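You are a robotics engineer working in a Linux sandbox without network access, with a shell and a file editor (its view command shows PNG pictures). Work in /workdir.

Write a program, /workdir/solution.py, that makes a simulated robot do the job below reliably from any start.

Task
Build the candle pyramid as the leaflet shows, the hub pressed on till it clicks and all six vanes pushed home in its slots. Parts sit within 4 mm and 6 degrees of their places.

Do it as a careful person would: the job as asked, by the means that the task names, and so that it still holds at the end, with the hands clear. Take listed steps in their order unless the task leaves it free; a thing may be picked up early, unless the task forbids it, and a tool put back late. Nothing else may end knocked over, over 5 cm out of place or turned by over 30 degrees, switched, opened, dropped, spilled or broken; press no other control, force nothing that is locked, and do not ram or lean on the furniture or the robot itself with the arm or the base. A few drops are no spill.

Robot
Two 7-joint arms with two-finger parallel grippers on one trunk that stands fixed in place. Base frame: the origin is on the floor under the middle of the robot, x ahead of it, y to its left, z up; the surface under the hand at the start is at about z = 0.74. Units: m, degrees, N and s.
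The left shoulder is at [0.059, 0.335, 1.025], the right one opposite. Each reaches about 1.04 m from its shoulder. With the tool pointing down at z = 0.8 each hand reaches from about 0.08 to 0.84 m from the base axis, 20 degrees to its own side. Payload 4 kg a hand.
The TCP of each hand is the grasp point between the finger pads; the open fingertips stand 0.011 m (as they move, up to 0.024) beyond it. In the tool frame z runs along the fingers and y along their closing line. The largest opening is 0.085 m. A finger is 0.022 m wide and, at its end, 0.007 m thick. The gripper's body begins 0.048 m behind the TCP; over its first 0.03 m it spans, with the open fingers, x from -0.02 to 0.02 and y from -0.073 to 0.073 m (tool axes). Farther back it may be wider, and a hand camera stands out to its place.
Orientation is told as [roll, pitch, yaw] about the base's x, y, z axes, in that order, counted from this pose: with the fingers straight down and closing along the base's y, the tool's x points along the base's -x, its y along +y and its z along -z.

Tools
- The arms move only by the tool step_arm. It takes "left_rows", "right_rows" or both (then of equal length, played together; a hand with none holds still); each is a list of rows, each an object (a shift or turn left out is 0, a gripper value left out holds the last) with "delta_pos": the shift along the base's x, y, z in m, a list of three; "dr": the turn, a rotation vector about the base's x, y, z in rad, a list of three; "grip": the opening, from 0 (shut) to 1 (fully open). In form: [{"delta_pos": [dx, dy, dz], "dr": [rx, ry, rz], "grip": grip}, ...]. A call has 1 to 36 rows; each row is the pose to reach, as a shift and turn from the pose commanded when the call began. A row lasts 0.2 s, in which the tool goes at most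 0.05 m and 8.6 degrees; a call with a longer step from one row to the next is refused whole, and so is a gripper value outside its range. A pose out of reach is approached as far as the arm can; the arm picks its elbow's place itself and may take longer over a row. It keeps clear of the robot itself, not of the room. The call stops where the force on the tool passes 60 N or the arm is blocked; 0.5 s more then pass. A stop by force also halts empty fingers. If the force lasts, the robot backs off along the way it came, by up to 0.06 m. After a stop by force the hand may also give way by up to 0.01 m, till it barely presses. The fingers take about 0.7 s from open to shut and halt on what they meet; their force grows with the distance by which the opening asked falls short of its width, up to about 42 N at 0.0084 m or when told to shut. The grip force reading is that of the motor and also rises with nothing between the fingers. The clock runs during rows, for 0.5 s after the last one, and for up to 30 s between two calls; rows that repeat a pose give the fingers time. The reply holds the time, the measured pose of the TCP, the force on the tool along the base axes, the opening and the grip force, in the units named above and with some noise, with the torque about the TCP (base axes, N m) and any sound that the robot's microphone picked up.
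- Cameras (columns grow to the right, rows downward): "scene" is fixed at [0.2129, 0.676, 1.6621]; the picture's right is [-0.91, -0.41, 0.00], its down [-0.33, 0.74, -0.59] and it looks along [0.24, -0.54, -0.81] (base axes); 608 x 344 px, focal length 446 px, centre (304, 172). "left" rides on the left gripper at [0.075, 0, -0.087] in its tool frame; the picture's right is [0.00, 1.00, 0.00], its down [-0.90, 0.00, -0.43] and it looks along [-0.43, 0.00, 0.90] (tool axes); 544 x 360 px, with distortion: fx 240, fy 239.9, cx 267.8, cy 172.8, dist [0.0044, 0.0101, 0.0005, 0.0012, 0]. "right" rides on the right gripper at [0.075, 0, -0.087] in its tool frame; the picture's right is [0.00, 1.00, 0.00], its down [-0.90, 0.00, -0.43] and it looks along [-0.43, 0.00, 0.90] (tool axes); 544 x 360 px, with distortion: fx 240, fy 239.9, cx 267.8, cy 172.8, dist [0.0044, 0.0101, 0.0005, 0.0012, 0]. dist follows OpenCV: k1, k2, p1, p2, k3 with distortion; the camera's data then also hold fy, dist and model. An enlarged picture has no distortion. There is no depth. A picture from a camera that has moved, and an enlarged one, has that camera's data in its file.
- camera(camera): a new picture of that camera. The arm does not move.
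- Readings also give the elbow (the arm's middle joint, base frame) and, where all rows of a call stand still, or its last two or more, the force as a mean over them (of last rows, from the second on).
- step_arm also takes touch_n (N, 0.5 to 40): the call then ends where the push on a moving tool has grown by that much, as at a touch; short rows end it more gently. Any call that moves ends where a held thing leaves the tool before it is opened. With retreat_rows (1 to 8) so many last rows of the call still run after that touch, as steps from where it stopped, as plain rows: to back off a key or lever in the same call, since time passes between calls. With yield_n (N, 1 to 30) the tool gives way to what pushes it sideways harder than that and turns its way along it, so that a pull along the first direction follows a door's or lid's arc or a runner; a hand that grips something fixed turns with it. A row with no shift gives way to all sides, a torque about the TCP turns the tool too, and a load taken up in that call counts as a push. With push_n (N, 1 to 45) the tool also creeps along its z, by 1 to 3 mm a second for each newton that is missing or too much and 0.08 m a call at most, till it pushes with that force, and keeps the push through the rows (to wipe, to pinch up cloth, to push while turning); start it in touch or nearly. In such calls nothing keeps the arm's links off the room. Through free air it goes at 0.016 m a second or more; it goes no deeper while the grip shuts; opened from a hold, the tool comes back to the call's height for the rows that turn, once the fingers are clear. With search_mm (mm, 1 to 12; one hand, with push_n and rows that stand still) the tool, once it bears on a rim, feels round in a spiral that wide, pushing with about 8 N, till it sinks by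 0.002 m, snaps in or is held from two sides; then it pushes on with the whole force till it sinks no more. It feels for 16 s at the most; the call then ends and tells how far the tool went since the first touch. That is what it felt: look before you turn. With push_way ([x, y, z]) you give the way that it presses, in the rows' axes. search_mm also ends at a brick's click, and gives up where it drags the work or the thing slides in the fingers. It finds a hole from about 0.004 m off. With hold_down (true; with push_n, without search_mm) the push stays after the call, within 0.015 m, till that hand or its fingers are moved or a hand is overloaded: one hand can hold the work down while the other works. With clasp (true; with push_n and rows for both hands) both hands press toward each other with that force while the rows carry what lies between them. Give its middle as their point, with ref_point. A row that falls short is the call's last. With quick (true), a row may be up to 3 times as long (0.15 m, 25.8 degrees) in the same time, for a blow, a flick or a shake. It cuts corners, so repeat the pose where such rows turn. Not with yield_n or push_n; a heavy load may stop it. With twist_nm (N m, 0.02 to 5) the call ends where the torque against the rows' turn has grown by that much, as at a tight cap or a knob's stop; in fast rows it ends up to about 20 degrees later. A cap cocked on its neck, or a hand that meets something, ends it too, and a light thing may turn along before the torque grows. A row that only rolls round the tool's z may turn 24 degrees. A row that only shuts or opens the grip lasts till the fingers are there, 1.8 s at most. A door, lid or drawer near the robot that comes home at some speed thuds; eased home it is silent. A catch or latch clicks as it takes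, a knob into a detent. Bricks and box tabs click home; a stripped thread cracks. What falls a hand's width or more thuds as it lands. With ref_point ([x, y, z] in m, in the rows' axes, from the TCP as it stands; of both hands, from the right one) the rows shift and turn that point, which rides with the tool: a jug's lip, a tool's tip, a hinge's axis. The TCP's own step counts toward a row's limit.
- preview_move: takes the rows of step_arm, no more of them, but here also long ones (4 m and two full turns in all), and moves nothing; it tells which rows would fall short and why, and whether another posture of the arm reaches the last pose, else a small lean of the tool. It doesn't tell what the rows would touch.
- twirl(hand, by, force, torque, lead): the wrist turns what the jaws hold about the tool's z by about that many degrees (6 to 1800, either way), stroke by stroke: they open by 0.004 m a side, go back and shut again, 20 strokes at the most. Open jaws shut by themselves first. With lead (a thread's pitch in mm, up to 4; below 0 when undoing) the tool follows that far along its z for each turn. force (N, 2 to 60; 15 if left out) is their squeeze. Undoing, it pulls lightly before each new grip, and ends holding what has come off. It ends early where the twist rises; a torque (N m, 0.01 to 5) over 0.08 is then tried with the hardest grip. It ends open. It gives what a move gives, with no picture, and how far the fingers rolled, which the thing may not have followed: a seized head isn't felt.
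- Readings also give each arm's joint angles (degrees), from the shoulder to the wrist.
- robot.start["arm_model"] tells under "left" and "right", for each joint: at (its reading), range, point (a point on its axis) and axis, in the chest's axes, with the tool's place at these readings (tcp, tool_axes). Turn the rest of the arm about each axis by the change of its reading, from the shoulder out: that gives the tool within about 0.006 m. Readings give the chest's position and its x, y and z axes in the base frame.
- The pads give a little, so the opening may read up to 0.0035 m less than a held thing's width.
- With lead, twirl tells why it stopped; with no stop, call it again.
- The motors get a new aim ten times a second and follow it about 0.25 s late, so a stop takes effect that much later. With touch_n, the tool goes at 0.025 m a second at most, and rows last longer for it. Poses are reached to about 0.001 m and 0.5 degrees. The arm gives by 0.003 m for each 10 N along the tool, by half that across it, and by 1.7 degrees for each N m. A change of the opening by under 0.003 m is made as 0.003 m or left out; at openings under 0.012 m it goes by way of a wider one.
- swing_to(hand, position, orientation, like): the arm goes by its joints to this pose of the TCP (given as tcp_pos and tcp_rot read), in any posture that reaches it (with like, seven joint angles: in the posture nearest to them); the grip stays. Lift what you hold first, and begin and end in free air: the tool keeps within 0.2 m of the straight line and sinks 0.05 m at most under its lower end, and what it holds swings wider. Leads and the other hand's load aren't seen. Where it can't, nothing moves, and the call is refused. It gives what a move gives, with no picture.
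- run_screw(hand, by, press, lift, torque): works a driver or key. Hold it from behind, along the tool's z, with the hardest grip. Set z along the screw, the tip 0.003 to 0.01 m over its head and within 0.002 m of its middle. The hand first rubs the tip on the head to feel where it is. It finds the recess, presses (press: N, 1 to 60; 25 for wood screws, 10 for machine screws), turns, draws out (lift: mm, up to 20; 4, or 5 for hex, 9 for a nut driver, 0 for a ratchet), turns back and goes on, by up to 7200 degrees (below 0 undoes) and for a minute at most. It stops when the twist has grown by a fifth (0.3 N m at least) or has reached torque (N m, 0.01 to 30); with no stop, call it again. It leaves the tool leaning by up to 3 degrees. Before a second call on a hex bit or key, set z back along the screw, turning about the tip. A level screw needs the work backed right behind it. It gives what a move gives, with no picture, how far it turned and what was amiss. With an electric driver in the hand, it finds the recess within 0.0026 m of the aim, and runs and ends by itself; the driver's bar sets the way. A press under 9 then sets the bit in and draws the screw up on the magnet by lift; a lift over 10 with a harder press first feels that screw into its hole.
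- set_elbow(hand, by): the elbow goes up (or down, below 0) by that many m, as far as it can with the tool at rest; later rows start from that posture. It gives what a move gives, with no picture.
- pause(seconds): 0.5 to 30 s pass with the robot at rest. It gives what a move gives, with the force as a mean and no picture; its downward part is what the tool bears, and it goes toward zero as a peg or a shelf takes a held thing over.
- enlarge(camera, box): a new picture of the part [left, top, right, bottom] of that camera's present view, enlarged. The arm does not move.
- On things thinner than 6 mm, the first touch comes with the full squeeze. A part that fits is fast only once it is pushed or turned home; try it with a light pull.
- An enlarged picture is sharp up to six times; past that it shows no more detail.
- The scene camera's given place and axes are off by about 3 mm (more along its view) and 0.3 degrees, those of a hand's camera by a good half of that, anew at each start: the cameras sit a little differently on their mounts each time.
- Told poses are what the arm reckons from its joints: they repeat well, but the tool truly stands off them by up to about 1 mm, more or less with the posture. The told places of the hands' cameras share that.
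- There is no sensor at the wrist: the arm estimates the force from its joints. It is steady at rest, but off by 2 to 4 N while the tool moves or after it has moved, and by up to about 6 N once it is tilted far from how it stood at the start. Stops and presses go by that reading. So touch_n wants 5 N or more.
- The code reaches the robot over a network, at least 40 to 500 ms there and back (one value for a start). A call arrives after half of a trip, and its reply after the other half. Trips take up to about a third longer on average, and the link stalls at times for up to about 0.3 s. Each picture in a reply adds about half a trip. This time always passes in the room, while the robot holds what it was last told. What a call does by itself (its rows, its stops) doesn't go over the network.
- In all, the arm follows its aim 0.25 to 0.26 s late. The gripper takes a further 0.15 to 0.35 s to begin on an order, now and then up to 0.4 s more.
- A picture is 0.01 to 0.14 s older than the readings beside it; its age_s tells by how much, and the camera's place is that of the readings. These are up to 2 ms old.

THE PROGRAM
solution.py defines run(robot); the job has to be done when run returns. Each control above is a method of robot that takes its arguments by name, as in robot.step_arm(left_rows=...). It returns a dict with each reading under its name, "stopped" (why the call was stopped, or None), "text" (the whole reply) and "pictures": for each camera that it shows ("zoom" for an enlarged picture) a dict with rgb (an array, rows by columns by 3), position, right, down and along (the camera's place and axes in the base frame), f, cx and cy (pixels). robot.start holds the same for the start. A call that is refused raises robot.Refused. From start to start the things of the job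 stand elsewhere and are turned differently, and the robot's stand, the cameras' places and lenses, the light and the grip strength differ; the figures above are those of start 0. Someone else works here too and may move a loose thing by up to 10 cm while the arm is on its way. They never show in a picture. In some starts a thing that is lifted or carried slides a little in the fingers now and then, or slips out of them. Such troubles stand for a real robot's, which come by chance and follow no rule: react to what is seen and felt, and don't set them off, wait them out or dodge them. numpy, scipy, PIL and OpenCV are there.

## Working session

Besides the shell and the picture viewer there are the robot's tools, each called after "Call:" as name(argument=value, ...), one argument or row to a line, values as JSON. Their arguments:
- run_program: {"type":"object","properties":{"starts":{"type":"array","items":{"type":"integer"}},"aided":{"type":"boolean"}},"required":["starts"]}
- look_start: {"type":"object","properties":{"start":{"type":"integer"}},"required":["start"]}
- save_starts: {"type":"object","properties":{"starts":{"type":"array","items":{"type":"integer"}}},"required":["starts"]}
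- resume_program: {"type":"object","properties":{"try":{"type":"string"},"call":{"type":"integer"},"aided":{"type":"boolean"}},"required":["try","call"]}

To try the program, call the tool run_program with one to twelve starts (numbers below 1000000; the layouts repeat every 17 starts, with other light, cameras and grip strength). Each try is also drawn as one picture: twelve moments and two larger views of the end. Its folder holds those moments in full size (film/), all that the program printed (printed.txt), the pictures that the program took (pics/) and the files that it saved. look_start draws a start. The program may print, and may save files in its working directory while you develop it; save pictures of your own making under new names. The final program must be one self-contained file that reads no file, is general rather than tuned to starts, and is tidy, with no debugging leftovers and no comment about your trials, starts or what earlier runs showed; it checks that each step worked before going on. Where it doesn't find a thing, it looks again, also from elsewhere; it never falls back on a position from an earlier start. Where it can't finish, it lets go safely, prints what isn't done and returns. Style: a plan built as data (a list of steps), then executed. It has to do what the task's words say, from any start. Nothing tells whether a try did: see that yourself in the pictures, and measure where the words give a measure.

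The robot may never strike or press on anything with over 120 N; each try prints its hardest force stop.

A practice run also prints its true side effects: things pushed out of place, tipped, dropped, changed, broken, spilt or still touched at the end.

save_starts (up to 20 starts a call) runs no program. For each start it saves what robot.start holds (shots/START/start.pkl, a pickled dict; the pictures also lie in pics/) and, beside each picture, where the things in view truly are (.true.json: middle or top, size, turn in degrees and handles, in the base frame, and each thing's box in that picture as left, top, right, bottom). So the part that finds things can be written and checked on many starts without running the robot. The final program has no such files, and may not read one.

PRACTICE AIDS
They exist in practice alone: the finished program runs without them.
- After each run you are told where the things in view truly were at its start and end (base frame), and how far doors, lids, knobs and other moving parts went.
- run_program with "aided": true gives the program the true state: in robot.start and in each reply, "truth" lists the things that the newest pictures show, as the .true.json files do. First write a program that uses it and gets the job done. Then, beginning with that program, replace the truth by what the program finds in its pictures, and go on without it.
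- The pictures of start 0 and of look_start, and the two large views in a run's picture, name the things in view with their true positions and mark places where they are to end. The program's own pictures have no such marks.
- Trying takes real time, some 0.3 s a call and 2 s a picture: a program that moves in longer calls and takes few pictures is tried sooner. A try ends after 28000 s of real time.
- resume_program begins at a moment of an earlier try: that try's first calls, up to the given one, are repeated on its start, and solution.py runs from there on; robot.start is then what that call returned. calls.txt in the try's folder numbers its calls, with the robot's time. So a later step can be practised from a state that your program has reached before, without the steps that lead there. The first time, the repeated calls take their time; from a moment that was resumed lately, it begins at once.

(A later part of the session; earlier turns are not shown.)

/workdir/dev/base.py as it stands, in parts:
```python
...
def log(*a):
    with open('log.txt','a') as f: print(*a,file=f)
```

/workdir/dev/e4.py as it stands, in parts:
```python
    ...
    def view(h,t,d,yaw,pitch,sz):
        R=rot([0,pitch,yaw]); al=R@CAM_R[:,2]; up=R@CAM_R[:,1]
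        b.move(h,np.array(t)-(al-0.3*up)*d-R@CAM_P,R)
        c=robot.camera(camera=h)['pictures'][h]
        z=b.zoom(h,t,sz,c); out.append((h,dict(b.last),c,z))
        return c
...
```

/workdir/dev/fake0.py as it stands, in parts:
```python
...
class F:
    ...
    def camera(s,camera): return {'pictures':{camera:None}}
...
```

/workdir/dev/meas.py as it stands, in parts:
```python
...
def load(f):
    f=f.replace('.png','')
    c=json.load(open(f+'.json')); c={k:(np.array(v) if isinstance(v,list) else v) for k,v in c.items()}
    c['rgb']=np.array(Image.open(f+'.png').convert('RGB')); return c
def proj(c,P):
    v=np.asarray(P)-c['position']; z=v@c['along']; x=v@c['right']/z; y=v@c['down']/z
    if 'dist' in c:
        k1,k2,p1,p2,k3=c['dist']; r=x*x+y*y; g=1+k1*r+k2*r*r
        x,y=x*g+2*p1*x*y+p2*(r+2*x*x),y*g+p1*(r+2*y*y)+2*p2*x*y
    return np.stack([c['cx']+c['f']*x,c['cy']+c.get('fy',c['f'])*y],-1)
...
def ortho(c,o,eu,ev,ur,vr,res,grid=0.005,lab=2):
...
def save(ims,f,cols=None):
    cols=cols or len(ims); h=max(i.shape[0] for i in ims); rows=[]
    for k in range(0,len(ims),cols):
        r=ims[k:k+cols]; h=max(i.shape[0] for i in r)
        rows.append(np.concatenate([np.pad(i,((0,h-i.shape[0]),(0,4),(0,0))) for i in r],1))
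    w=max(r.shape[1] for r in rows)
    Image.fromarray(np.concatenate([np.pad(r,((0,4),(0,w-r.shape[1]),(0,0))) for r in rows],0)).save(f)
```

```bash
cd /workdir; grep '^T' runs/007_start1/log.txt; grep -c stopped runs/007*/log.txt; grep move runs/007_start1/log.txt | cut -c1-170 | head -10
```

```text
T [0, 0, 0] 0 [-1.1  0.5  0.9] [0. 0. 0.] [0.3, 0.4, 2.7]
T [0.02, 0, 0] 0 [-0.5  0.4  0. ] [0.  0.1 0.1] [-0.2, 0.1, 2.8]
T [0, 0, 0] 0 [-0.5  0.3  0.5] [0. 0. 0.] [-0.4, -0.2, 2.5]
T [-0.02, 0, 0] 0 [-0.8 -0.2  0.2] [-0.  -0.1  0. ] [0.0, 0.3, 1.5]
T [0, 0.02, 0] 0 [-0.6  0.5  0.8] [-0.1  0.  -0. ] [-0.2, 0.0, 1.8]
T [0, -0.02, 0] 0 [-0.9  1.3  0.6] [ 0.  -0.1  0.1] [0.0, -1.1, 0.5]
T [0, 0, -0.02] 0 [-1.   1.1  0.1] [0. 0. 0.] [0.4, 0.6, 3.3]
T [0, 0, 0.02] 0 [-0.3  0.7  0.7] [0. 0. 0.] [-0.4, -0.1, 0.8]
T [0.0003, 0, 0] 0 [-0.7  0.7  0.6] [0. 0. 0.] [-0.3, -0.1, 1.2]
T [0.0003, 0, 0] 0 [-1.   0.7  0.6] [0. 0. 0.] [-0.6, -0.1, 1.2]
T [0.0003, 0, 0] 0 [-0.5  0.7  0.5] [-0.   0.1 -0. ] [-0.6, 1.1, 1.7]
T [0.0003, 0, 0] 0 [-1.1  0.8  0.9] [0. 0. 0.] [-0.3, 1.3, 1.2]
T [-0.0003, 0, 0] 0 [-0.8  0.8  0.9] [0. 0. 0.] [-0.3, 1.4, 1.3]
T [-0.0003, 0, 0] 0 [-0.5  0.8  0.9] [0. 0. 0.] [-0.1, 1.3, 1.4]
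T [-0.0003, 0, 0] 0 [-0.2  0.8  0.9] [0. 0. 0.] [-0.2, 1.2, 1.3]
T [-0.0003, 0, 0] 0 [-0.6  0.1  0.6] [0. 0. 0.] [-0.6, 1.3, 1.6]
T [0, 0, -0.002] 0 [-0.4  0.3  0.2] [-0.   0.1 -0. ] [-0.5, 0.5, 2.0]
T [0, 0, -0.002] 0 [-0.1  0.3  0.5] [0. 0. 0.] [-1.5, 0.6, 2.2]
T [0, 0, -0.002] 0 [-0.3  0.4  0.7] [0. 0. 0.] [-1.2, 0.5, 2.3]
T [0, 0, -0.002] 0 [-0.3  0.6  0.8] [0. 0. 0.] [-0.5, -0.1, 3.0]
T [0, 0, 0] 0.002 [-0.3  0.7  0.9] [ 0.  -0.1  0. ] [-0.4, -0.1, 3.1]
T [0, 0, 0] 0.002 [-0.3  0.7  0.9] [ 0.  -0.2  0. ] [-0.5, 0.0, 3.0]
T [0, 0, 0] 0.002 [-0.5  0.6 -0.3] [-0.   0.5 -0. ] [-0.1, -0.5, 3.3]
T [0, 0, 0] 0.002 [-0.6  0.5  0.1] [-0.   0.2 -0. ] [-0.1, -0.6, 3.3]
T [0, 0, 0] -0.002 [-0.6  0.5  0.1] [-0.   0.3 -0. ] [-0.2, -0.6, 3.5]
T [0, 0, 0] -0.002 [-0.6  0.5 -0. ] [-0.   0.4 -0. ] [-0.1, -0.4, 3.4]
T [0, 0, 0] -0.002 [-0.6  0.5  0.1] [-0.   0.6 -0. ] [-0.2, -0.7, 3.5]
T [0, 0, 0] -0.002 [-0.5  0.6  0.5] [0. 0. 0.] [-0.2, -0.5, 2.9]
T [0, 0, 0] 0 [-0.4  0.6  0.2] [0. 0. 0.] [-0.3, -0.6, 2.8]
T [0, 0, 0] 0 [-0.4  0.6  0.3] [0. 0. 0.] [-0.3, -0.6, 2.8]
T [0, 0, 0] 0 [-0.4  0.6  0.3] [0. 0. 0.] [-0.4, -0.5, 2.8]
T pause [-0.4  0.6  0.3] [0. 0. 0.]
T pause [-0.4  0.6  0.3] [0. 0. 0.]
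T pause [-0.4  0.6  0.3] [0. 0. 0.]
T pause [-0.4  0.6  0.3] [0. 0. 0.]
runs/007_start1/log.txt:0
runs/007_start10/log.txt:0
runs/007_start5/log.txt:0
runs/007_start9/log.txt:0
move right [ 0.42 -0.35  1.15] [  0.   0. -60.] err [-0.3 -0.5 -0.2] 0.42 None [0.1, 0.9, 2.4] [-26.2, 7.6, -26.7, 80.2, 3.2, 92.8, 119.6]
move left [0.468 0.    1.12 ] [ 0.  0. 30.] err [-0.7 -0.4  0.1] 0.14 None [0.8, -0.3, -0.4] [22.8, 34.6, -37.7, 50.8, 20.7, 100.0, 98.4]
move left [0.4889 0.0076 1.0115] [ 0.  0. 20.] err [0.7 0.3 0.1] 0.14 None [0.9, -2.0, 1.0] [17.1, 38.0, -39.2, 66.9, 23.1, 82.5, 107.1]
move left [0.4641 0.0219 1.0115] [  0.   0. 100.] err [-0.3  0.1  0. ] 0.22 None [-0.2, -1.2, -1.4] [24.9, 30.5, -21.1, 74.0, 10.6, 77.5, 34.4]
move left [0.4457 0.     1.0115] [  0.   0. 180.] err [ 0.2 -0.6  0.2] 0.24 None [1.6, -0.5, 0.4] [38.7, 29.0, -3.0, 74.3, 1.6, 77.0, -41.8]
move left [ 0.4641 -0.0219  1.0115] [   0.    0. -100.] err [-0.6  0.2  0.1] 0.33 None [0.2, -0.2, 1.0] [49.1, 32.8, 15.0, 68.4, -8.1, 79.9, -114.7]
move left [0.3862 0.1417 0.9529] [  0.  35. 120.] err [0.8 0.2 0.6] 0.36 None [2.5, -2.0, 0.6] [-42.1, 9.9, -55.4, 133.4, -48.1, 23.8, 90.5]
move left [0.5498 0.1417 0.9529] [ 0. 35. 60.] err [-0.3  0.1 -0.7] 0.42 None [0.6, -1.8, 1.4] [-15.9, 50.5, -42.1, 68.1, -2.5, 79.2, 104.1]
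move left [0.468 0.    1.12 ] [ 0.  0. 60.] err [ 1.2  0.4 -0.8] 0.46 None [0.7, -0.8, 2.8] [24.1, 33.6, -32.9, 51.4, 17.7, 98.8, 70.0]
move left [0.42 0.35 1.15] [ 0.  0. 60.] err [-1.1  0.4  0.1] 0.14 None [0.9, -3.3, 0.8] [-25.1, 7.6, -25.7, 80.0, 3.4, 93.1, 119.8]
```

```bash
cd /workdir
python3 - <<'EOF'
from PIL import Image
import glob
fs=sorted(glob.glob('runs/006_start0/film/*.png'))[2:8]
W=Image.new('RGB',(1500,1000))
for i,f in enumerate(fs):
    im=Image.open(f); s=im.width/608
    W.paste(im.crop([int(v*s) for v in(150,110,384,344)]).resize((500,500),Image.LANCZOS),(i%3*500,i//3*500))
W.resize((1200,800)).save('pics/m.png'); print(im.size)
EOF
```

```text
(640, 400)
```

View /workdir/pics/m.png

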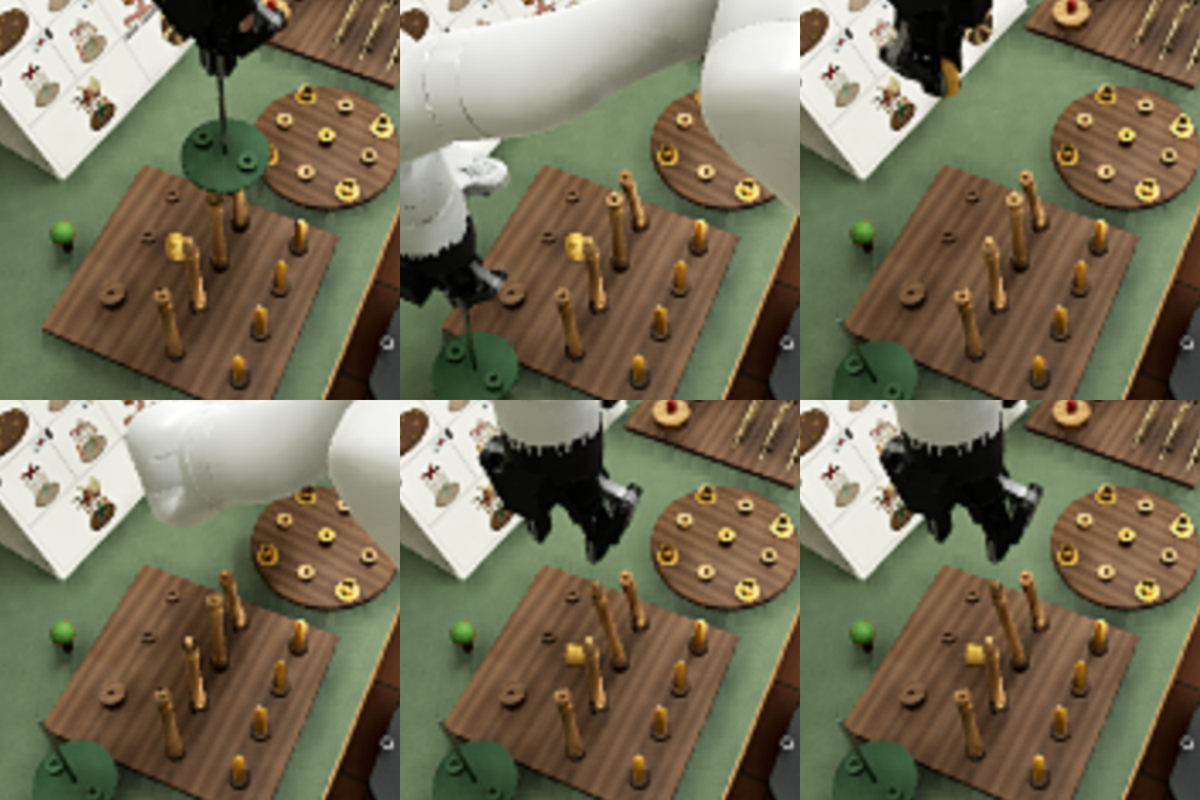

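```bash
cd /workdir; python3 - <<'EOF'
import sys; sys.path.insert(0,'dev')
from meas import *
P='runs/003_start0/pics/'
y=np.radians(-91); u=np.array([np.cos(y),np.sin(y),0]); n=np.array([-np.sin(y),np.cos(y),0])
o=np.array([0.402,-0.181,0.755])-n*0.047
a=ortho(load(P+'032_zoom'),o-n*0.0015,u,[0,0,1],(-0.066,0.06),(-0.006,0.054),0.00012,0.002,2)
b=ortho(load('runs/004_start0/pics/110_zoom'),[0.47,-0.08,1.1],[-1,0,0],[0,0,1],(-0.075,0.05),(-0.045,0.015),0.00012,0.002,2)
save([a,b],'pics/m.png',1)
c=ortho(load(P+'023_zoom'),[0.545,-0.286,0.776],u,n,(-0.03,0.03),(-0.025,0.025),0.00012,0.002,2)
d=ortho(load(P+'021_zoom'),[0.545,-0.286,0.776],u,n,(-0.085,-0.05),(-0.02,0.02),0.00012,0.002,2)
e=ortho(load(P+'011_zoom'),[0.536,0.46,0.771],[1,0,0],[0,1,0],(-0.045,0.0),(-0.02,0.02),0.00012,0.002,2)
y=np.radians(-4); u=np.array([np.cos(y),np.sin(y),0]); n=np.array([-np.sin(y),np.cos(y),0])
f=ortho(load(P+'004_zoom'),[0.395,0.041,0.776],u,n,(-0.016,0.016),(-0.016,0.016),0.00008,0.002,2)
g=ortho(load(P+'005_zoom'),[0.395,0.041,0.768],u,n,(0.052,0.084),(-0.016,0.016),0.00008,0.002,2)
h=ortho(load(P+'006_zoom'),[0.395,0.041,0.774],u,n,(0.048,0.08),(0.048,0.08),0.00008,0.002,2)
save([c,d,e,f,g,h],'pics/m2.png',3)
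EOF
```

```text
(no output)
```

View /workdir/pics/m.png

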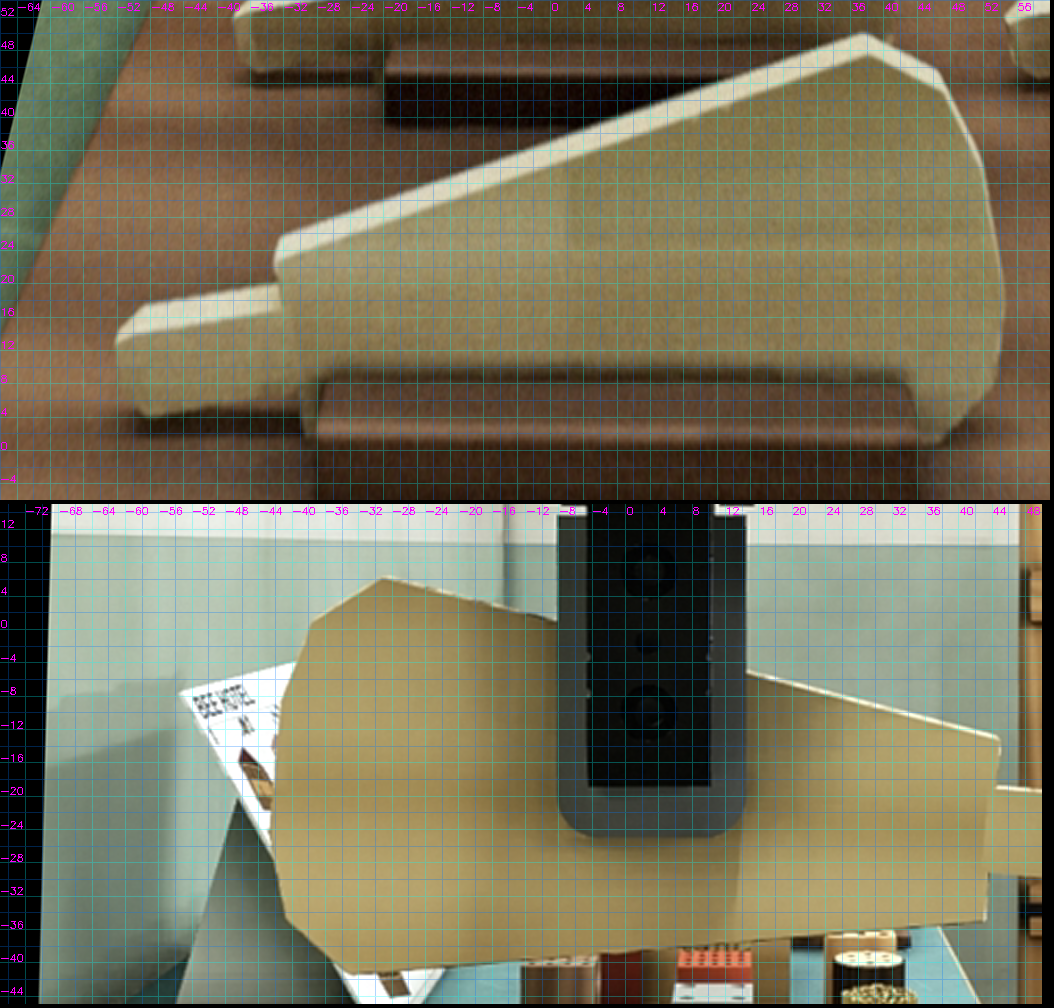

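View /workdir/pics/m2.png

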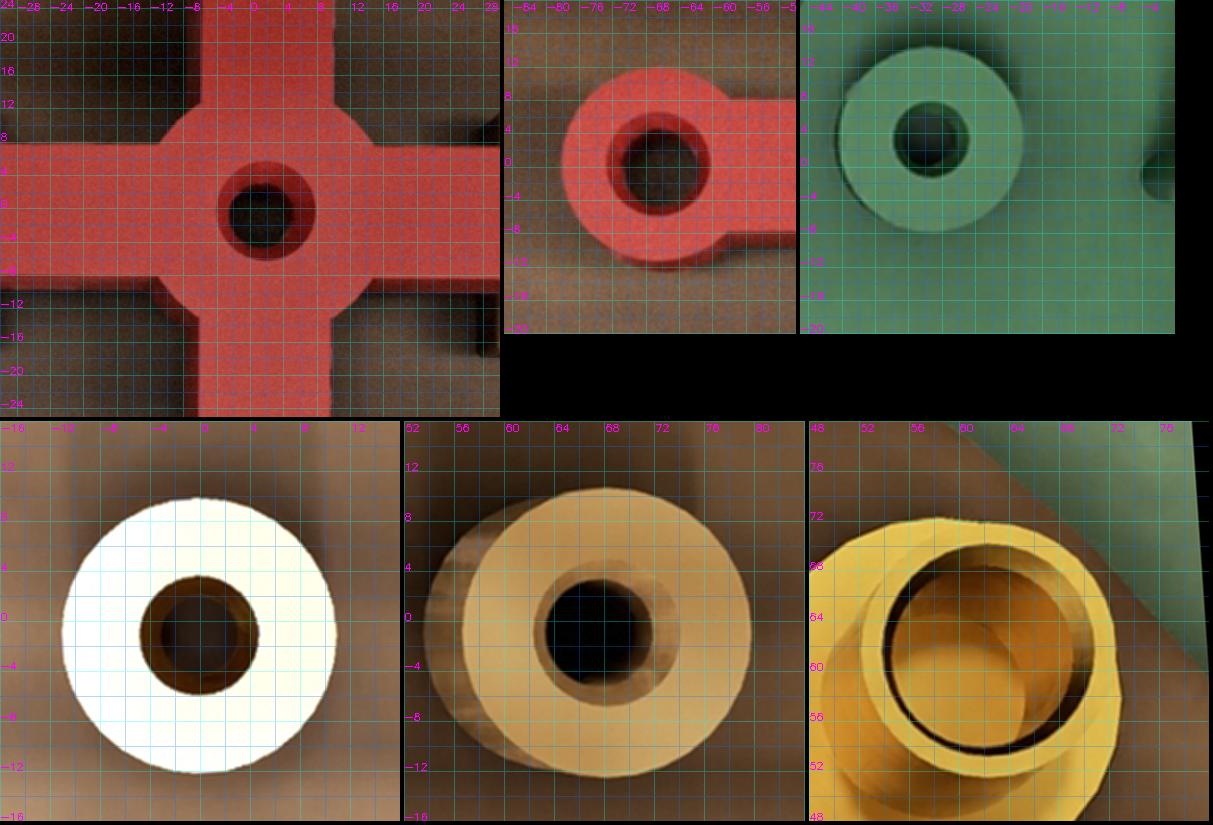

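```bash
cd /workdir; mkdir -p src; cat > src/s1_geometry.py <<'EOF'
"""Builds the candle pyramid in the order of its leaflet.

Every part has a shape model. Parts are found by colour in the pictures of the hand cameras and
measured by fitting the edges of their models to enlarged pictures. Grasps and arm paths are chosen
against a collision model of all that was seen, and every step is checked by feel and by sight.
Lengths are in metres and angles in degrees, but the shape tables are in millimetres.
"""
import itertools

import cv2
import numpy as np
from scipy.spatial.transform import Rotation

MM = 0.001
TABLE = 0.74
TRAY_TOP = TABLE + 0.015
UP = np.array([0.0, 0.0, 1.0])

cv2.setNumThreads(1)


class Trouble(Exception):
    """Something did not work as it should have."""


# ---------------------------------------------------------------- poses (4 x 4 matrices)

def shift(x=0.0, y=0.0, z=0.0):
    pose = np.eye(4)
    pose[:3, 3] = x, y, z
    return pose


def spin(vector):
    """The turn by a rotation vector in radians."""
    pose = np.eye(4)
    pose[:3, :3] = cv2.Rodrigues(np.array(vector, float))[0]
    return pose


def turn(axis, degrees):
    return spin(np.eye(3)["xyz".index(axis)] * np.radians(degrees))


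def inverse(pose):
    back = np.eye(4)
    back[:3, :3] = pose[:3, :3].T
    back[:3, 3] = -pose[:3, :3].T @ pose[:3, 3]
    return back


def carry(pose, points):
    return np.asarray(points, float) @ pose[:3, :3].T + pose[:3, 3]


def unit(vectors):
    vectors = np.asarray(vectors, float)
    return vectors / np.maximum(np.linalg.norm(vectors, axis=-1, keepdims=True), 1e-12)


def length(vector):
    return float(np.linalg.norm(vector))


def angle(a, b):
    return float(np.degrees(np.arccos(np.clip(unit(a) @ unit(b), -1, 1))))


def heading(vector):
    return float(np.degrees(np.arctan2(vector[1], vector[0])))


def wrapped(degrees, period=360.0):
    return (degrees + period / 2) % period - period / 2


def between(a, b):
    """The shift and the rotation vector, in base axes, that lead from pose a to pose b."""
    return b[:3, 3] - a[:3, 3], Rotation.from_matrix(b[:3, :3] @ a[:3, :3].T).as_rotvec()


def moved(pose, by, rotation=(0, 0, 0)):
    """The pose shifted along the base axes and turned about its own origin."""
    result = pose.copy()
    result[:3, :3] = spin(rotation)[:3, :3] @ pose[:3, :3]
    result[:3, 3] += by
    return result


def blend(a, b, share):
    by, rotation = between(a, b)
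    return moved(a, by * share, rotation * share)


def aligned(pose, axis):
    """The pose turned the shortest way so that its z lies along the axis."""
    normal = np.cross(pose[:3, 2], axis)
    return moved(pose, 0.0, unit(normal) * np.radians(angle(pose[:3, 2], axis)))


def upright(x, y, z, yaw=0.0):
    return shift(x, y, z) @ turn("z", yaw)


FINGERS_DOWN = turn("y", 180)


# ---------------------------------------------------------------- solids

class Lathe:
    """A turned solid about z. The profile lists (z, radius), bores are further circles on it."""

    def __init__(self, colour, profile, at=(0, 0), bores=(), smooth=()):
        self.colour = colour
        self.z, self.r = np.array(profile, float).T * MM
        self.at = np.array([*at, 0.0]) * MM
        self.middle = self.at + [0, 0, (self.z[0] + self.z[-1]) / 2]
        self.reach = float(np.hypot(self.r, self.z - self.middle[2]).max())
        self.outline = np.array([(self.z[0], 0), *zip(self.z, self.r), (self.z[-1], 0)])
        self.run = np.diff(self.outline, axis=0)
        self.normal = unit(self.run[:, ::-1] * [-1, 1])
        bend = np.sum(self.normal[1:] * self.normal[:-1], axis=1)
        self.sharp = (bend < 0.85) & ~np.isin(np.round(self.z / MM, 3), smooth)
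        self.bores = np.array(bores, float).reshape(-1, 2) * MM

    def edges(self, eye, spacing):
        """Points and tangents of the rims and of the outline as seen from the eye."""
        ex, ey, ez = eye - self.at
        away, toward = max(np.hypot(ex, ey), 1e-6), np.arctan2(ey, ex)
        points, tangents = [], []
        for i, (z, r) in enumerate([*zip(self.z, self.r), *self.bores]):
            phi = toward + np.linspace(0, 2 * np.pi, max(12, int(2 * np.pi * r / spacing)), endpoint=False)
            if i < len(self.z):
                facing = [nz * (ez - z) + nr * (away * np.cos(phi - toward) - r) > 0
                          for nz, nr in self.normal[i:i + 2]]
                phi = phi[facing[0] | facing[1] if self.sharp[i] else facing[0] ^ facing[1]]
            points.append(np.c_[r * np.cos(phi), r * np.sin(phi), np.full(len(phi), z)])
            tangents.append(np.c_[-np.sin(phi), np.cos(phi), np.zeros(len(phi))])
        for (z, r), (dz, dr), (nz, nr) in zip(self.outline, self.run, self.normal):
            cosine = (r - nz / nr * (ez - z)) / away if nr > 1e-6 else 2.0
            if abs(cosine) < 1:
                count = max(1, int(np.hypot(dz, dr) / spacing))
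                share = (np.arange(count)[:, None] + 0.5) / count
                for phi in toward + np.arccos(cosine) * np.array([-1, 1]):
                    out = np.array([np.cos(phi), np.sin(phi), 0])
                    points.append(out * r + UP * z + share * (out * dr + UP * dz))
                    tangents.append(np.tile(unit(out * dr + UP * dz), (count, 1)))
        return np.concatenate(points) + self.at, np.concatenate(tangents)

    def hides(self, points, eye, skin):
        """Which of the points the solid hides from the eye."""
        start, ray = points - self.at, eye - points
        rise = np.where(np.abs(ray[:, 2:]) < 1e-9, 1e-9, ray[:, 2:])
        levels = np.clip(self.z, self.z[0] + 2e-4, self.z[-1] - 2e-4)
        nearest = -np.sum(start[:, :2] * ray[:, :2], axis=1) / np.maximum(np.sum(ray[:, :2] ** 2, axis=1), 1e-12)
        share = np.c_[(levels - 1e-4 - start[:, 2:]) / rise, (levels + 1e-4 - start[:, 2:]) / rise, nearest]
        x, y, z = (start[:, k:k + 1] + share * ray[:, k:k + 1] for k in range(3))
        inside = np.hypot(x, y) < np.interp(z, self.z, self.r, left=-1, right=-1) + skin
        return np.any(inside & (share > 0.002) & (share < 1), axis=1)

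    def distance(self, points):
        local = points - self.at
        z, r = local[:, 2], np.hypot(local[:, 0], local[:, 1])
        offset = np.c_[z, r][:, None] - self.outline[:-1]
        share = np.clip(np.sum(offset * self.run, axis=2) / np.sum(self.run ** 2, axis=1), 0, 1)
        gap = np.sqrt(np.sum((offset - share[..., None] * self.run) ** 2, axis=2).min(axis=1))
        return np.where(r < np.interp(z, self.z, self.r, left=-1, right=-1), -gap, gap)

    def surface(self, spacing):
        """Evenly spread points of the surface with their normals."""
        areas = np.hypot(*self.run.T) * (self.outline[1:, 1] + self.outline[:-1, 1]) * np.pi
        count = max(8, int(areas.sum() / spacing ** 2))
        place = np.interp((np.arange(count) + 0.5) / count, np.r_[0, np.cumsum(areas)] / areas.sum(),
                          np.arange(len(self.outline)))
        piece, phi = place.astype(int), np.arange(count) * np.pi * (3 - np.sqrt(5))
        first, last = self.outline[piece, 1], self.outline[piece + 1, 1]
        r = np.sqrt(first ** 2 + (place - piece) * (last ** 2 - first ** 2))
        z = self.outline[piece, 0] + (place - piece) * self.run[piece, 0]
        out = np.c_[np.cos(phi), np.sin(phi), np.zeros(count)]
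        return (self.at + out * r[:, None] + UP * z[:, None],
                out * self.normal[piece, 1:] + UP * self.normal[piece, :1])


class Prism:
    """A convex polygon, listed anticlockwise, drawn out between two heights in a frame of its own."""

    def __init__(self, colour, polygon, heights, frame=np.eye(4)):
        self.colour = colour
        polygon, (low, high) = np.array(polygon, float) * MM, np.array(heights, float) * MM
        n = len(polygon)
        self.corners = carry(frame, np.r_[np.c_[polygon, np.full(n, low)], np.c_[polygon, np.full(n, high)]])
        side = np.roll(polygon, -1, axis=0) - polygon
        self.normal = np.r_[unit(np.c_[side[:, 1], -side[:, 0], np.zeros(n)]), [-UP, UP]] @ frame[:3, :3].T
        self.level = np.sum(self.normal * self.corners[[*range(n), 0, n]], axis=1)
        self.faces = [[i, (i + 1) % n, (i + 1) % n + n, i + n] for i in range(n)]
        self.faces += [list(range(n)), list(range(n, 2 * n))]
        self.lines = [line for i in range(n) for line in (
            (i, (i + 1) % n, i, n), (i + n, (i + 1) % n + n, i, n + 1), (i, i + n, i, (i - 1) % n))]
        self.middle = (self.corners.min(axis=0) + self.corners.max(axis=0)) / 2
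        self.reach = float(np.linalg.norm(self.corners - self.middle, axis=1).max())

    def edges(self, eye, spacing):
        facing = self.normal @ eye > self.level
        points, tangents = [np.zeros((0, 3))], [np.zeros((0, 3))]
        for a, b, one, other in self.lines:
            sharp = self.normal[one] @ self.normal[other] < 0.5
            if facing[one] != facing[other] or (sharp and facing[one]):
                run = self.corners[b] - self.corners[a]
                count = max(1, int(length(run) / spacing))
                points.append(self.corners[a] + (np.arange(count)[:, None] + 0.5) / count * run)
                tangents.append(np.tile(unit(run), (count, 1)))
        return np.concatenate(points), np.concatenate(tangents)

    def hides(self, points, eye, skin):
        room, rate = self.level + skin - points @ self.normal.T, (eye - points) @ self.normal.T
        share = room / np.where(np.abs(rate) < 1e-12, 1e-12, rate)
        enter = np.where(rate < 0, share, 0.002).max(axis=1)
        return np.maximum(enter, 0.002) < np.minimum(np.where(rate >= 0, share, 1).min(axis=1), 1)

    def distance(self, points):
        return (points @ self.normal.T - self.level).max(axis=1)

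    def surface(self, spacing):
        points, normals = [], []
        for face, normal in zip(self.faces, self.normal):
            for k in range(1, len(face) - 1):
                a, b, c = self.corners[[face[0], face[k], face[k + 1]]]
                count = int(round(length(np.cross(b - a, c - a)) / 2 / spacing ** 2))
                out = np.sqrt((np.arange(count)[:, None] + 0.5) / max(count, 1))
                across = (np.arange(count)[:, None] * 0.618 + 0.5) % 1
                points.append(a + out * (b - a + across * (c - b)))
                normals.append(np.tile(normal, (count, 1)))
        return np.concatenate(points), np.concatenate(normals)


def block(colour, x, y, z, frame=np.eye(4)):
    return Prism(colour, [(x[0], y[0]), (x[1], y[0]), (x[1], y[1]), (x[0], y[1])], z, frame)


class Shape:
    """Solids that make up one thing. Marks are flat figures on it that give edges alone."""

    def __init__(self, solids, marks=()):
        self.solids, self.marks = solids, marks
        middles = np.array([solid.middle for solid in solids])
        self.middle = (middles.min(axis=0) + middles.max(axis=0)) / 2
        self.reach = max(length(solid.middle - self.middle) + solid.reach for solid in solids)
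        self.samples = {}

    def edges(self, eye, spacing):
        """The points, tangents and colours of the edges that the thing itself leaves in view."""
        found = [(*solid.edges(eye, spacing), solid) for solid in (*self.solids, *self.marks)]
        points, tangents = (np.concatenate([part[k] for part in found]) for k in range(2))
        colours = np.concatenate([np.full(len(part[0]), part[2].colour, dtype=object) for part in found])
        inward = np.concatenate([np.sign(part[2].middle[2] - part[0][:, 2]) for part in found])
        owner = np.concatenate([np.full(len(part[0]), i) for i, part in enumerate(found)])
        seen = ~self.hides(points, eye, -2e-4)
        for i, solid in enumerate(self.solids if len(self.solids) > 1 else ()):
            check = seen & (owner != i) & (owner < len(self.solids))
            seen[check] = solid.distance(points[check] + 4e-4 * inward[check, None] * UP) > -1e-4
        return points[seen], tangents[seen], colours[seen]

    def hides(self, points, eye, skin):
        hidden, sight = np.zeros(len(points), bool), unit(points - eye)
        for solid in self.solids:
            offset = solid.middle - eye
            near = ~hidden & (offset @ offset - (sight @ offset) ** 2 < (solid.reach + abs(skin)) ** 2)
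            if near.any():
                hidden[near] = solid.hides(points[near], eye, skin)
        return hidden

    def distance(self, points):
        return np.min([solid.distance(points) for solid in self.solids], axis=0)

    def surface(self, spacing):
        """Points, normals and colours of the outer surface."""
        if spacing not in self.samples:
            found = [(*solid.surface(spacing), solid.colour) for solid in self.solids]
            points, normals = (np.concatenate([part[k] for part in found]) for k in range(2))
            colours = np.concatenate([np.full(len(part[0]), part[2], dtype=object) for part in found])
            outer = self.distance(points + 2e-4 * normals) > 0
            self.samples[spacing] = points[outer], normals[outer], colours[outer]
        return self.samples[spacing]
EOF
cat > src/s2_shapes.py <<'EOF'


# ---------------------------------------------------------------- the parts of the kit

def ring(radius, count, first=0.0):
    return [(radius * np.cos(a), radius * np.sin(a)) for a in np.radians(first + np.arange(count) * 360 / count)]


def mirrored(half):
    return [(x, -y) for x, y in half] + half[::-1]


def socket(colour, low, high, radius, mouth, at):
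    return Lathe(colour, [(low, radius), (high, radius)], at, bores=[(high, mouth)])


def slot_frame(index):
    """A slot of the hub: x points out of it and y along its slanted width."""
    return turn("z", 60 * index) @ shift(HUB_RADIUS * MM, 0, SLOT_HEIGHT * MM) @ turn("x", SLOT_SLANT)


BASE_TOP, BEARING_TOP, POST_SOCKET_TOP, CUP_TOP = 16.0, 36.0, 28.0, 34.0
POST_CIRCLE, CUP_CIRCLE, FIGURE_CIRCLE = 68.0, 88.0, 30.0
DISC_LOW, DISC_TOP, FIGURE_SOCKET_TOP, SHAFT_TOP = 16.0, 22.0, 31.0, 208.0
HUB_RADIUS, HUB_TOP, KNOB_TOP, SLOT_HEIGHT, SLOT_SLANT = 31.5, 24.0, 48.0, 14.0, 45.0
PEG, TENON, TANG, POST_LENGTH, CROSS_TOP = 9.0, 12.0, 20.0, 176.0, 11.0
POST_END = [(0, 2.2), (3, 4), (TENON, 4), (TENON, 8.5), (26, 8.5), (29, 6.2), (36, 8.5), (40, 8.5), (47, 7)]

SHAPES = {
    "base": Shape(
        [Lathe("wood", [(0, 110), (BASE_TOP - 3, 110), (BASE_TOP, 107)]),
         socket("brass", BASE_TOP, BEARING_TOP, 11, 4.8, (0, 0))]
        + [socket("beech", BASE_TOP, POST_SOCKET_TOP, 11.5, 5.8, at) for at in ring(POST_CIRCLE, 4)]
        + [Lathe("brass", [(BASE_TOP, 16), (BASE_TOP + 2, 16), (BASE_TOP + 2, 10.3), (CUP_TOP, 10.3)], at,
                 bores=[(CUP_TOP, 8.4)]) for at in ring(CUP_CIRCLE, 4, 45)]),
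    "turntable": Shape(
        [Lathe("fir", [(DISC_LOW, 49), (DISC_LOW + 1, 50), (DISC_TOP - 1, 50), (DISC_TOP, 49)]),
         Lathe("steel", [(0, 1.3), (2, 2.5), (SHAFT_TOP - 2, 2.5), (SHAFT_TOP, 1.3)])]
        + [socket("fir", DISC_TOP, FIGURE_SOCKET_TOP, 11, 4.6, at) for at in ring(FIGURE_CIRCLE, 2)]),
    "tree": Shape(
        [Lathe("leaf", [(33, 7), (40, 14), (49, 16), (59, 13), (65, 4)], smooth=(40, 49, 59, 65)),
         Lathe("bark", [(PEG, 7), (33, 7)]),
         Lathe("beech", [(0, 2), (1.5, 3), (PEG, 3)])]),
    "skep": Shape(
        [Lathe("straw", [(PEG, 15), (13, 15), (17, 14), (25, 13.3), (30, 12.5), (35, 11), (38, 9), (41, 7.5), (44, 4)],
               smooth=(44,)),
         Lathe("beech", [(0, 2), (1.5, 3), (PEG, 3)])]),
    "post": Shape([Lathe("beech", POST_END + [(POST_LENGTH - z, r) for z, r in POST_END[::-1]])]),
    "candle": Shape([Lathe("wax", [(0, 5.7), (1.7, 7), (63, 7), (70, 2.5)], smooth=(63,))]),
    "cross": Shape(
        [block("red", (-59, 59), (-8, 8), (0, CROSS_TOP), turn("z", yaw)) for yaw in (0, 90)]
        + [Lathe("red", [(0, 15), (CROSS_TOP, 15)], bores=[(CROSS_TOP, 6), (0, 6)])]
        + [Lathe("red", [(0, 11.5), (CROSS_TOP, 11.5)], at, bores=[(CROSS_TOP, 6.2), (0, 6.2)])
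           for at in ring(POST_CIRCLE, 4)]),
    "hub": Shape(
        [Lathe("maple", [(0, HUB_RADIUS - 1), (1, HUB_RADIUS), (HUB_TOP - 1, HUB_RADIUS), (HUB_TOP, HUB_RADIUS - 1)]),
         Lathe("red", [(HUB_TOP, 8), (40, 8), (46, 4.5), (KNOB_TOP, 1.5)], smooth=(40, 46, KNOB_TOP))]),
    "vane": Shape(
        [Prism("veneer", mirrored([(TANG, 11), (95, 24), (103.5, 18), (107, 7.5)]), (-1.5, 1.5)),
         Prism("veneer", mirrored([(0, 2.5), (3, 5), (TANG + 1, 5)]), (-1.5, 1.5))]),
    "post tray": Shape([block("wood", (-134, 134), (-128, 166), (0, 15))]),
    "vane tray": Shape([block("wood", (-180, 96), (-210, 88), (0, 15))]),
}


# ---------------------------------------------------------------- the hand, in the tool's frame

WIDEST = 0.085
CAMERA = shift(0.075, 0, -0.087) @ turn("y", -25.5) @ turn("z", 90)


def fingertip(opening):
    """How far the fingertips stand beyond the TCP."""
    return np.sqrt(0.0575 ** 2 - (opening / 2 - 0.0057) ** 2) - 0.033


def hand_shape(opening):
    """The fingers and the palm, as far as the hand's own camera sees them."""
    y, z = opening / 2 / MM, fingertip(opening) / MM
    sides = [[(y, z - 38), (y + 7, z - 38), (y + 7, z), (y, z)],
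             [(y + 7, z - 38), (y + 14, z - 38), (y + 14, z - 8), (y + 7, z - 4)],
             [(7, -78), (20, -84), (y + 13, z - 52), (y + 13, z - 38), (y + 1, z - 38)],
             [(25, -88), (66, -88), (y + 32, z - 52), (y + 13, z - 38), (y + 8, z - 50)]]
    side_view = turn("z", 90) @ turn("x", 90)
    solids = [block("hand", (-32, 32), (-40, 40), (-140, -70)), block("hand", (-21, 21), (-18, 18), (-70, -56))]
    for yaw in (0, 180):
        for polygon, half in zip(sides, (11, 8, 20, 14)):
            solids.append(Prism("hand", polygon, (-half, half), turn("z", yaw) @ side_view))
    return Shape(solids)
EOF
cat > src/s3_fit.py <<'EOF'


# ---------------------------------------------------------------- measuring by edges

class Thing:
    """Something on the table: its kind, its pose and whether it has been built in."""

    def __init__(self, kind, pose, shape=None):
        self.kind, self.pose, self.shape = kind, pose, shape or SHAPES[kind]
        self.built = False

    def middle(self):
        return carry(self.pose, self.shape.middle)


class View:
    """An enlarged picture together with the camera that took it and the hand that carried that."""

    def __init__(self, picture, correction, tool, opening):
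        axes = np.column_stack([picture[name] for name in ("right", "down", "along")])
        self.told = shift(*picture["position"])
        self.told[:3, :3] = Rotation.from_matrix(axes).as_matrix()
        self.camera = self.told @ correction
        self.f, self.centre = picture["f"], np.array([picture["cx"], picture["cy"]]) - 0.5
        self.rgb = np.asarray(picture["rgb"], np.uint8)
        self.size = np.array(self.rgb.shape[1::-1])
        self.tool, self.hand = tool, Thing("hand", tool, hand_shape(opening))

    def project(self, points):
        """The pixels and the depths of points of the base frame."""
        local = (points - self.camera[:3, 3]) @ self.camera[:3, :3]
        depth = np.maximum(local[..., 2], 1e-3)
        return self.centre + self.f * local[..., :2] / depth[..., None], depth

    def rays(self, pixels):
        flat = (np.asarray(pixels, float) - self.centre) / self.f
        return np.concatenate([flat, np.ones_like(flat[..., :1])], axis=-1) @ self.camera[:3, :3].T

    def on_level(self, pixels, z):
        rays = self.rays(pixels)
        return self.camera[:3, 3] + rays * ((z - self.camera[2, 3]) / np.minimum(rays[..., 2:], -1e-3))

    def contains(self, pixels, border=0):
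        return np.all((pixels >= border) & (pixels <= self.size - 1 - border), axis=-1)

    def hidden(self, points, things):
        """Which of the points lie behind the hand or behind one of the things."""
        eye, hidden = self.camera[:3, 3], np.zeros(len(points), bool)
        sight = unit(points - eye)
        for thing in [self.hand, *things]:
            offset = thing.middle() - eye
            near = ~hidden & (offset @ offset - (sight @ offset) ** 2 < thing.shape.reach ** 2)
            if near.any():
                back = inverse(thing.pose)
                lifted = points[near] - sight[near] * 0.002
                hidden[near] = thing.shape.hides(carry(back, lifted), carry(back, eye), 4e-4 if thing is self.hand else 0)
        return hidden


def sample(image, pixels):
    flat = pixels.reshape(-1, pixels.shape[-2], 2).astype(np.float32)
    values = cv2.remap(image, flat, None, cv2.INTER_LINEAR, borderMode=cv2.BORDER_REPLICATE)
    return values.reshape(pixels.shape[:-1] + image.shape[2:])


class Scan:
    """The edge strengths that a view shows across the edges of a shape, within some reach of them."""

    STEPS = 16

    def __init__(self, view, shape, pose, others, reach):
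        eye = carry(inverse(pose), view.camera[:3, 3])
        pixel = length(eye - shape.middle) / view.f
        local, tangents, _ = shape.edges(eye, max(5 * pixel, shape.reach / 45))
        points, tangents = carry(pose, local), tangents @ pose[:3, :3].T
        pixels, depth = view.project(points)
        along = view.project(points + 1e-4 * tangents)[0] - pixels
        keep = view.contains(pixels, 3) & (np.linalg.norm(along, axis=1) * depth / view.f > 2e-5)
        keep[keep] = ~view.hidden(points[keep], others)
        self.points, self.pixels, depth, along = points[keep], pixels[keep], depth[keep], unit(along[keep])
        self.across = along[:, ::-1] * [-1, 1]
        flat = (self.pixels - view.centre) / view.f
        self.normals = np.c_[self.across, -np.sum(self.across * flat, axis=1)] @ view.camera[:3, :3].T
        stride = np.maximum(reach / self.STEPS * view.f / depth, 0.4)
        self.step = stride * depth / view.f
        self.strength = np.zeros((len(depth), 2 * self.STEPS + 1), np.float32)
        if len(depth):
            blur = max(0.8, 0.6 * float(np.median(stride)))
            image = cv2.GaussianBlur(np.log(view.rgb.astype(np.float32) + 25), (0, 0), blur)
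            offsets = np.arange(-self.STEPS, self.STEPS + 1) * stride[:, None]
            line = self.pixels[:, None] + offsets[..., None] * self.across[:, None]
            half = (blur * self.across)[:, None]
            change = sum(sample(image, line + k * along[:, None] + half) - sample(image, line + k * along[:, None] - half)
                         for k in (-2, 0, 2)) / 3
            grey = change.mean(axis=2, keepdims=True)
            self.strength = np.sqrt(grey[..., 0] ** 2 + 4 * np.mean((change - grey) ** 2, axis=2))
            self.strength *= view.contains(line, 1)

    def peaks(self):
        """For each step of each line the offset of the edge that is there, and its worth from 0 to 1."""
        before, here, after = self.strength[:, :-2], self.strength[:, 1:-1], self.strength[:, 2:]
        fine = 0.5 * (before - after) / np.minimum(before - 2 * here + after, -1e-9)
        offsets = (np.arange(1 - self.STEPS, self.STEPS) + np.clip(fine, -0.5, 0.5)) * self.step[:, None]
        worth = np.maximum(here - 0.025, 0)
        return offsets, np.where((here >= before) & (here > after), worth / (worth + 0.08), 0)


class Match:
    """The result of a fit: the pose, the share of its edges that were seen, and how sure it is."""

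    def __init__(self, pose, quality, count, covariance):
        self.pose, self.quality, self.count, self.covariance = pose, quality, count, covariance


def freedom(shifts, turns, frame=np.eye(4)):
    """How a pose may err: by shifts (mm) along and turns (degrees) about the axes of a frame.

    The columns are the twists about the base's origin for one standard deviation of each.
    """
    axes, origin = frame[:3, :3], frame[:3, 3]
    sliding = np.r_[axes * np.array(shifts) * MM, np.zeros((3, 3))]
    turning = np.r_[np.cross(origin, axes.T).T, axes] * np.radians(turns)
    return np.c_[sliding, turning]


def twisted(pose, twist, centre):
    """The pose after a twist about the base's origin, carried out about a point near the thing."""
    return shift(*(centre + twist[:3] + np.cross(twist[3:], centre))) @ spin(twist[3:]) @ shift(*-centre) @ pose


def best_guess(scans, slopes, rng):
    """The errors, in standard deviations, that put the most edges of a model on edges of the pictures."""
    offsets, worth = (np.concatenate(part) for part in zip(*(scan.peaks() for scan in scans)))
    step = np.concatenate([scan.step for scan in scans])
    chosen = rng.permutation(len(step))[:260]
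    offsets, worth, step, slopes = offsets[chosen], worth[chosen], step[chosen], slopes[chosen]
    grid = np.arange(-4 * Scan.STEPS, 4 * Scan.STEPS + 1) / 2
    apart = (grid[None, :, None] - (offsets / step[:, None])[:, None]).astype(np.float32) ** 2
    rows, tries = np.arange(len(step)), rng.normal(size=(900, slopes.shape[1])) * 1.3
    for width in (2.5, 1.8, 1.3, 1.0, 0.7):
        table = np.max(worth[:, None].astype(np.float32) * np.exp(-apart / (2 * width ** 2)), axis=2)
        index = np.clip(np.rint(2 * (tries @ slopes.T) / step + 4 * Scan.STEPS), 0, len(grid) - 1).astype(int)
        score = table[rows, index].mean(axis=1) - 0.002 * np.sum(tries ** 2, axis=1)
        elite = tries[np.argsort(-score)[:40]]
        spread = elite[rng.integers(40, size=600)] - elite[rng.integers(40, size=600)]
        tries = np.r_[elite, elite[rng.integers(12, size=600)] + 0.5 * spread]
    return elite[0]


def edge_equations(scans, slopes, error, width):
    """The distance from each model edge to its likeliest picture edge, with a weight."""
    offsets, worth = (np.concatenate(part) for part in zip(*(scan.peaks() for scan in scans)))
    step = np.concatenate([scan.step for scan in scans])
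    width = np.maximum(width, 1.5 * step)
    misses = offsets - (slopes @ error)[:, None]
    likely = worth / (1 + (misses / width[:, None]) ** 2) ** 2
    rows, best = np.arange(len(step)), likely.argmax(axis=1)
    return misses[rows, best], likely[rows, best], width


def fit(shape, pose, views, loose, others=(), reach=0.005):
    """Fits the edges of a shape to the views, starting at a pose that may err as `loose` says."""
    rng, total, centre = np.random.default_rng(0), np.zeros(loose.shape[1]), carry(pose, shape.middle)
    start, prior = pose, np.eye(loose.shape[1])
    reaches = [reach] * (reach > 0.0035) + [min(reach, 0.003), 0.0012]
    for stage, span in enumerate(reaches):
        scans = [Scan(view, shape, pose, others, span) for view in views]
        points, normals = (np.concatenate([getattr(scan, name) for scan in scans]) for name in ("points", "normals"))
        if len(points) < 15:
            return Match(start, 0.0, len(points), loose @ loose.T)
        slopes = np.c_[normals, np.cross(points, normals)] @ loose
        error = best_guess(scans, slopes, rng) if stage == 0 and span > 0.0015 else np.zeros_like(total)
        for width in span * np.array([0.25, 0.25, 0.18, 0.18, 0.14, 0.14]):
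            misses, weights, widths = edge_equations(scans, slopes, error, width)
            trust = weights / widths ** 2 * min(1.0, 60 / len(points))
            information = slopes.T @ (slopes * trust[:, None]) + prior
            error += np.linalg.solve(information, slopes.T @ (trust * misses) - (total + error))
        total += error
        pose = twisted(start, loose @ total, centre)
    quality = float(np.mean((weights > 0.08) & (np.abs(misses) < 2 * widths)))
    return Match(pose, quality, len(points), loose @ np.linalg.inv(information) @ loose.T)
EOF
cat > dev/lib.py <<'EOF'
import glob,pickle,json,sys,time,os
sys.path.insert(0,'/workdir/dev')
_src=''.join(open(f).read() for f in sorted(glob.glob('/workdir/src/s*.py')))
open('/tmp/core_src.py','w').write(_src)
exec(compile(_src,'/tmp/core_src.py','exec'))
from meas import load,save,ortho
np.set_printoptions(precision=4,suppress=True,linewidth=170)
def pview(pic,opening=0.085,corr=np.eye(4)):
    v=View(pic,corr,np.eye(4),opening); v.tool=v.told@inverse(CAMERA); v.hand.pose=v.tool; return v
def draw(view,items,others=(),scale=1):
    im=cv2.resize(view.rgb,None,fx=scale,fy=scale,interpolation=cv2.INTER_CUBIC)
    for it in items:
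        shape,pose=it[:2]
        s=Scan(view,shape,pose,[o for o in others if o.pose is not pose],0.0012)
        if not len(s.step): continue
        m,w,wd=edge_equations([s],np.zeros((len(s.step),1)),np.zeros(1),0.00017)
        for p,ok in zip(s.pixels,(w>0.08)&(abs(m)<2*wd)):
            cv2.circle(im,tuple(np.rint(((p+0.5)*scale-0.5)*16).astype(int)),16,(0,255,255) if ok else (255,0,255),-1,cv2.LINE_AA,4)
    return im
def show(T): return f"{T[:3,3]*1000} z={T[:3,2]} yaw={heading(T[:3,0]):.2f}"
def truth(s):
    th={}
    for c in ['scene','left','right']:
        for t in json.load(open(f'/workdir/shots/{s}/pics/000_{c}.true.json'))['things']: th[(t['name'],tuple(t['centre']))]=t
    return list(th.values())
EOF
cat > dev/t1.py <<'EOF'
from lib import *
ims=[]
for s in (1,5,9,10):
    cal=pickle.load(open(f'/workdir/runs/007_start{s}/cal.pkl','rb'))
    b=[t for t in truth(s) if t['name']=='pyramid base'][0]
    T0=upright(b['centre'][0],b['centre'][1],TABLE,b['yaw'])
    for i,(h,rep,c,z) in enumerate(cal):
        if i%8>5: continue
        v=pview(z); t=time.time()
        m=fit(SHAPES['base'],T0,[v],freedom([2.5]*3,[.3,.3,1],T0),reach=0.007)
        if s==1: print(h,show(m.pose),round(m.quality,2),m.count,round(time.time()-t,2))
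        if i in(0,4,10): ims.append(draw(v,[(SHAPES['base'],m.pose)]))
save(ims[:6],'/workdir/pics/m.png',3)
EOF
cd dev; OMP_NUM_THREADS=1 python3 t1.py
```

```text
left [466.2103   1.4306 740.6297] z=[0.0009 0.0008 1.    ] yaw=96.50 0.56 1022 0.09
left [467.5887  -0.5898 740.4925] z=[-0.0004  0.001   1.    ] yaw=96.50 0.55 1029 0.08
left [469.9037   0.1959 740.4079] z=[-0.0011 -0.0003  1.    ] yaw=96.48 0.57 1035 0.08
left [469.5114   2.9595 740.2632] z=[-0.0001 -0.001   1.    ] yaw=96.56 0.55 1010 0.08
left [468.0152  -0.4031 741.0877] z=[0.0016 0.0001 1.    ] yaw=96.39 0.56 1130 0.08
left [466.8146   0.895  741.056 ] z=[ 0.0005 -0.0012  1.    ] yaw=96.56 0.56 1110 0.09
right [466.3813   0.2327 739.5543] z=[-0.0001  0.0001  1.    ] yaw=96.44 0.46 993 0.08
right [468.2968   2.7038 739.2495] z=[0.0001 0.0002 1.    ] yaw=96.43 0.45 1010 0.08
right [470.6715   1.063  739.3106] z=[0.0006 0.0001 1.    ] yaw=96.42 0.47 1029 0.08
right [469.7103  -1.3042 739.3696] z=[ 0.0002 -0.0004  1.    ] yaw=96.40 0.45 1030 0.09
right [469.3659   3.7383 739.7029] z=[0.001  0.0018 1.    ] yaw=96.41 0.46 1131 0.09
right [466.3108   3.2275 740.0201] z=[-0.0008  0.0015  1.    ] yaw=96.41 0.46 1144 0.09
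```

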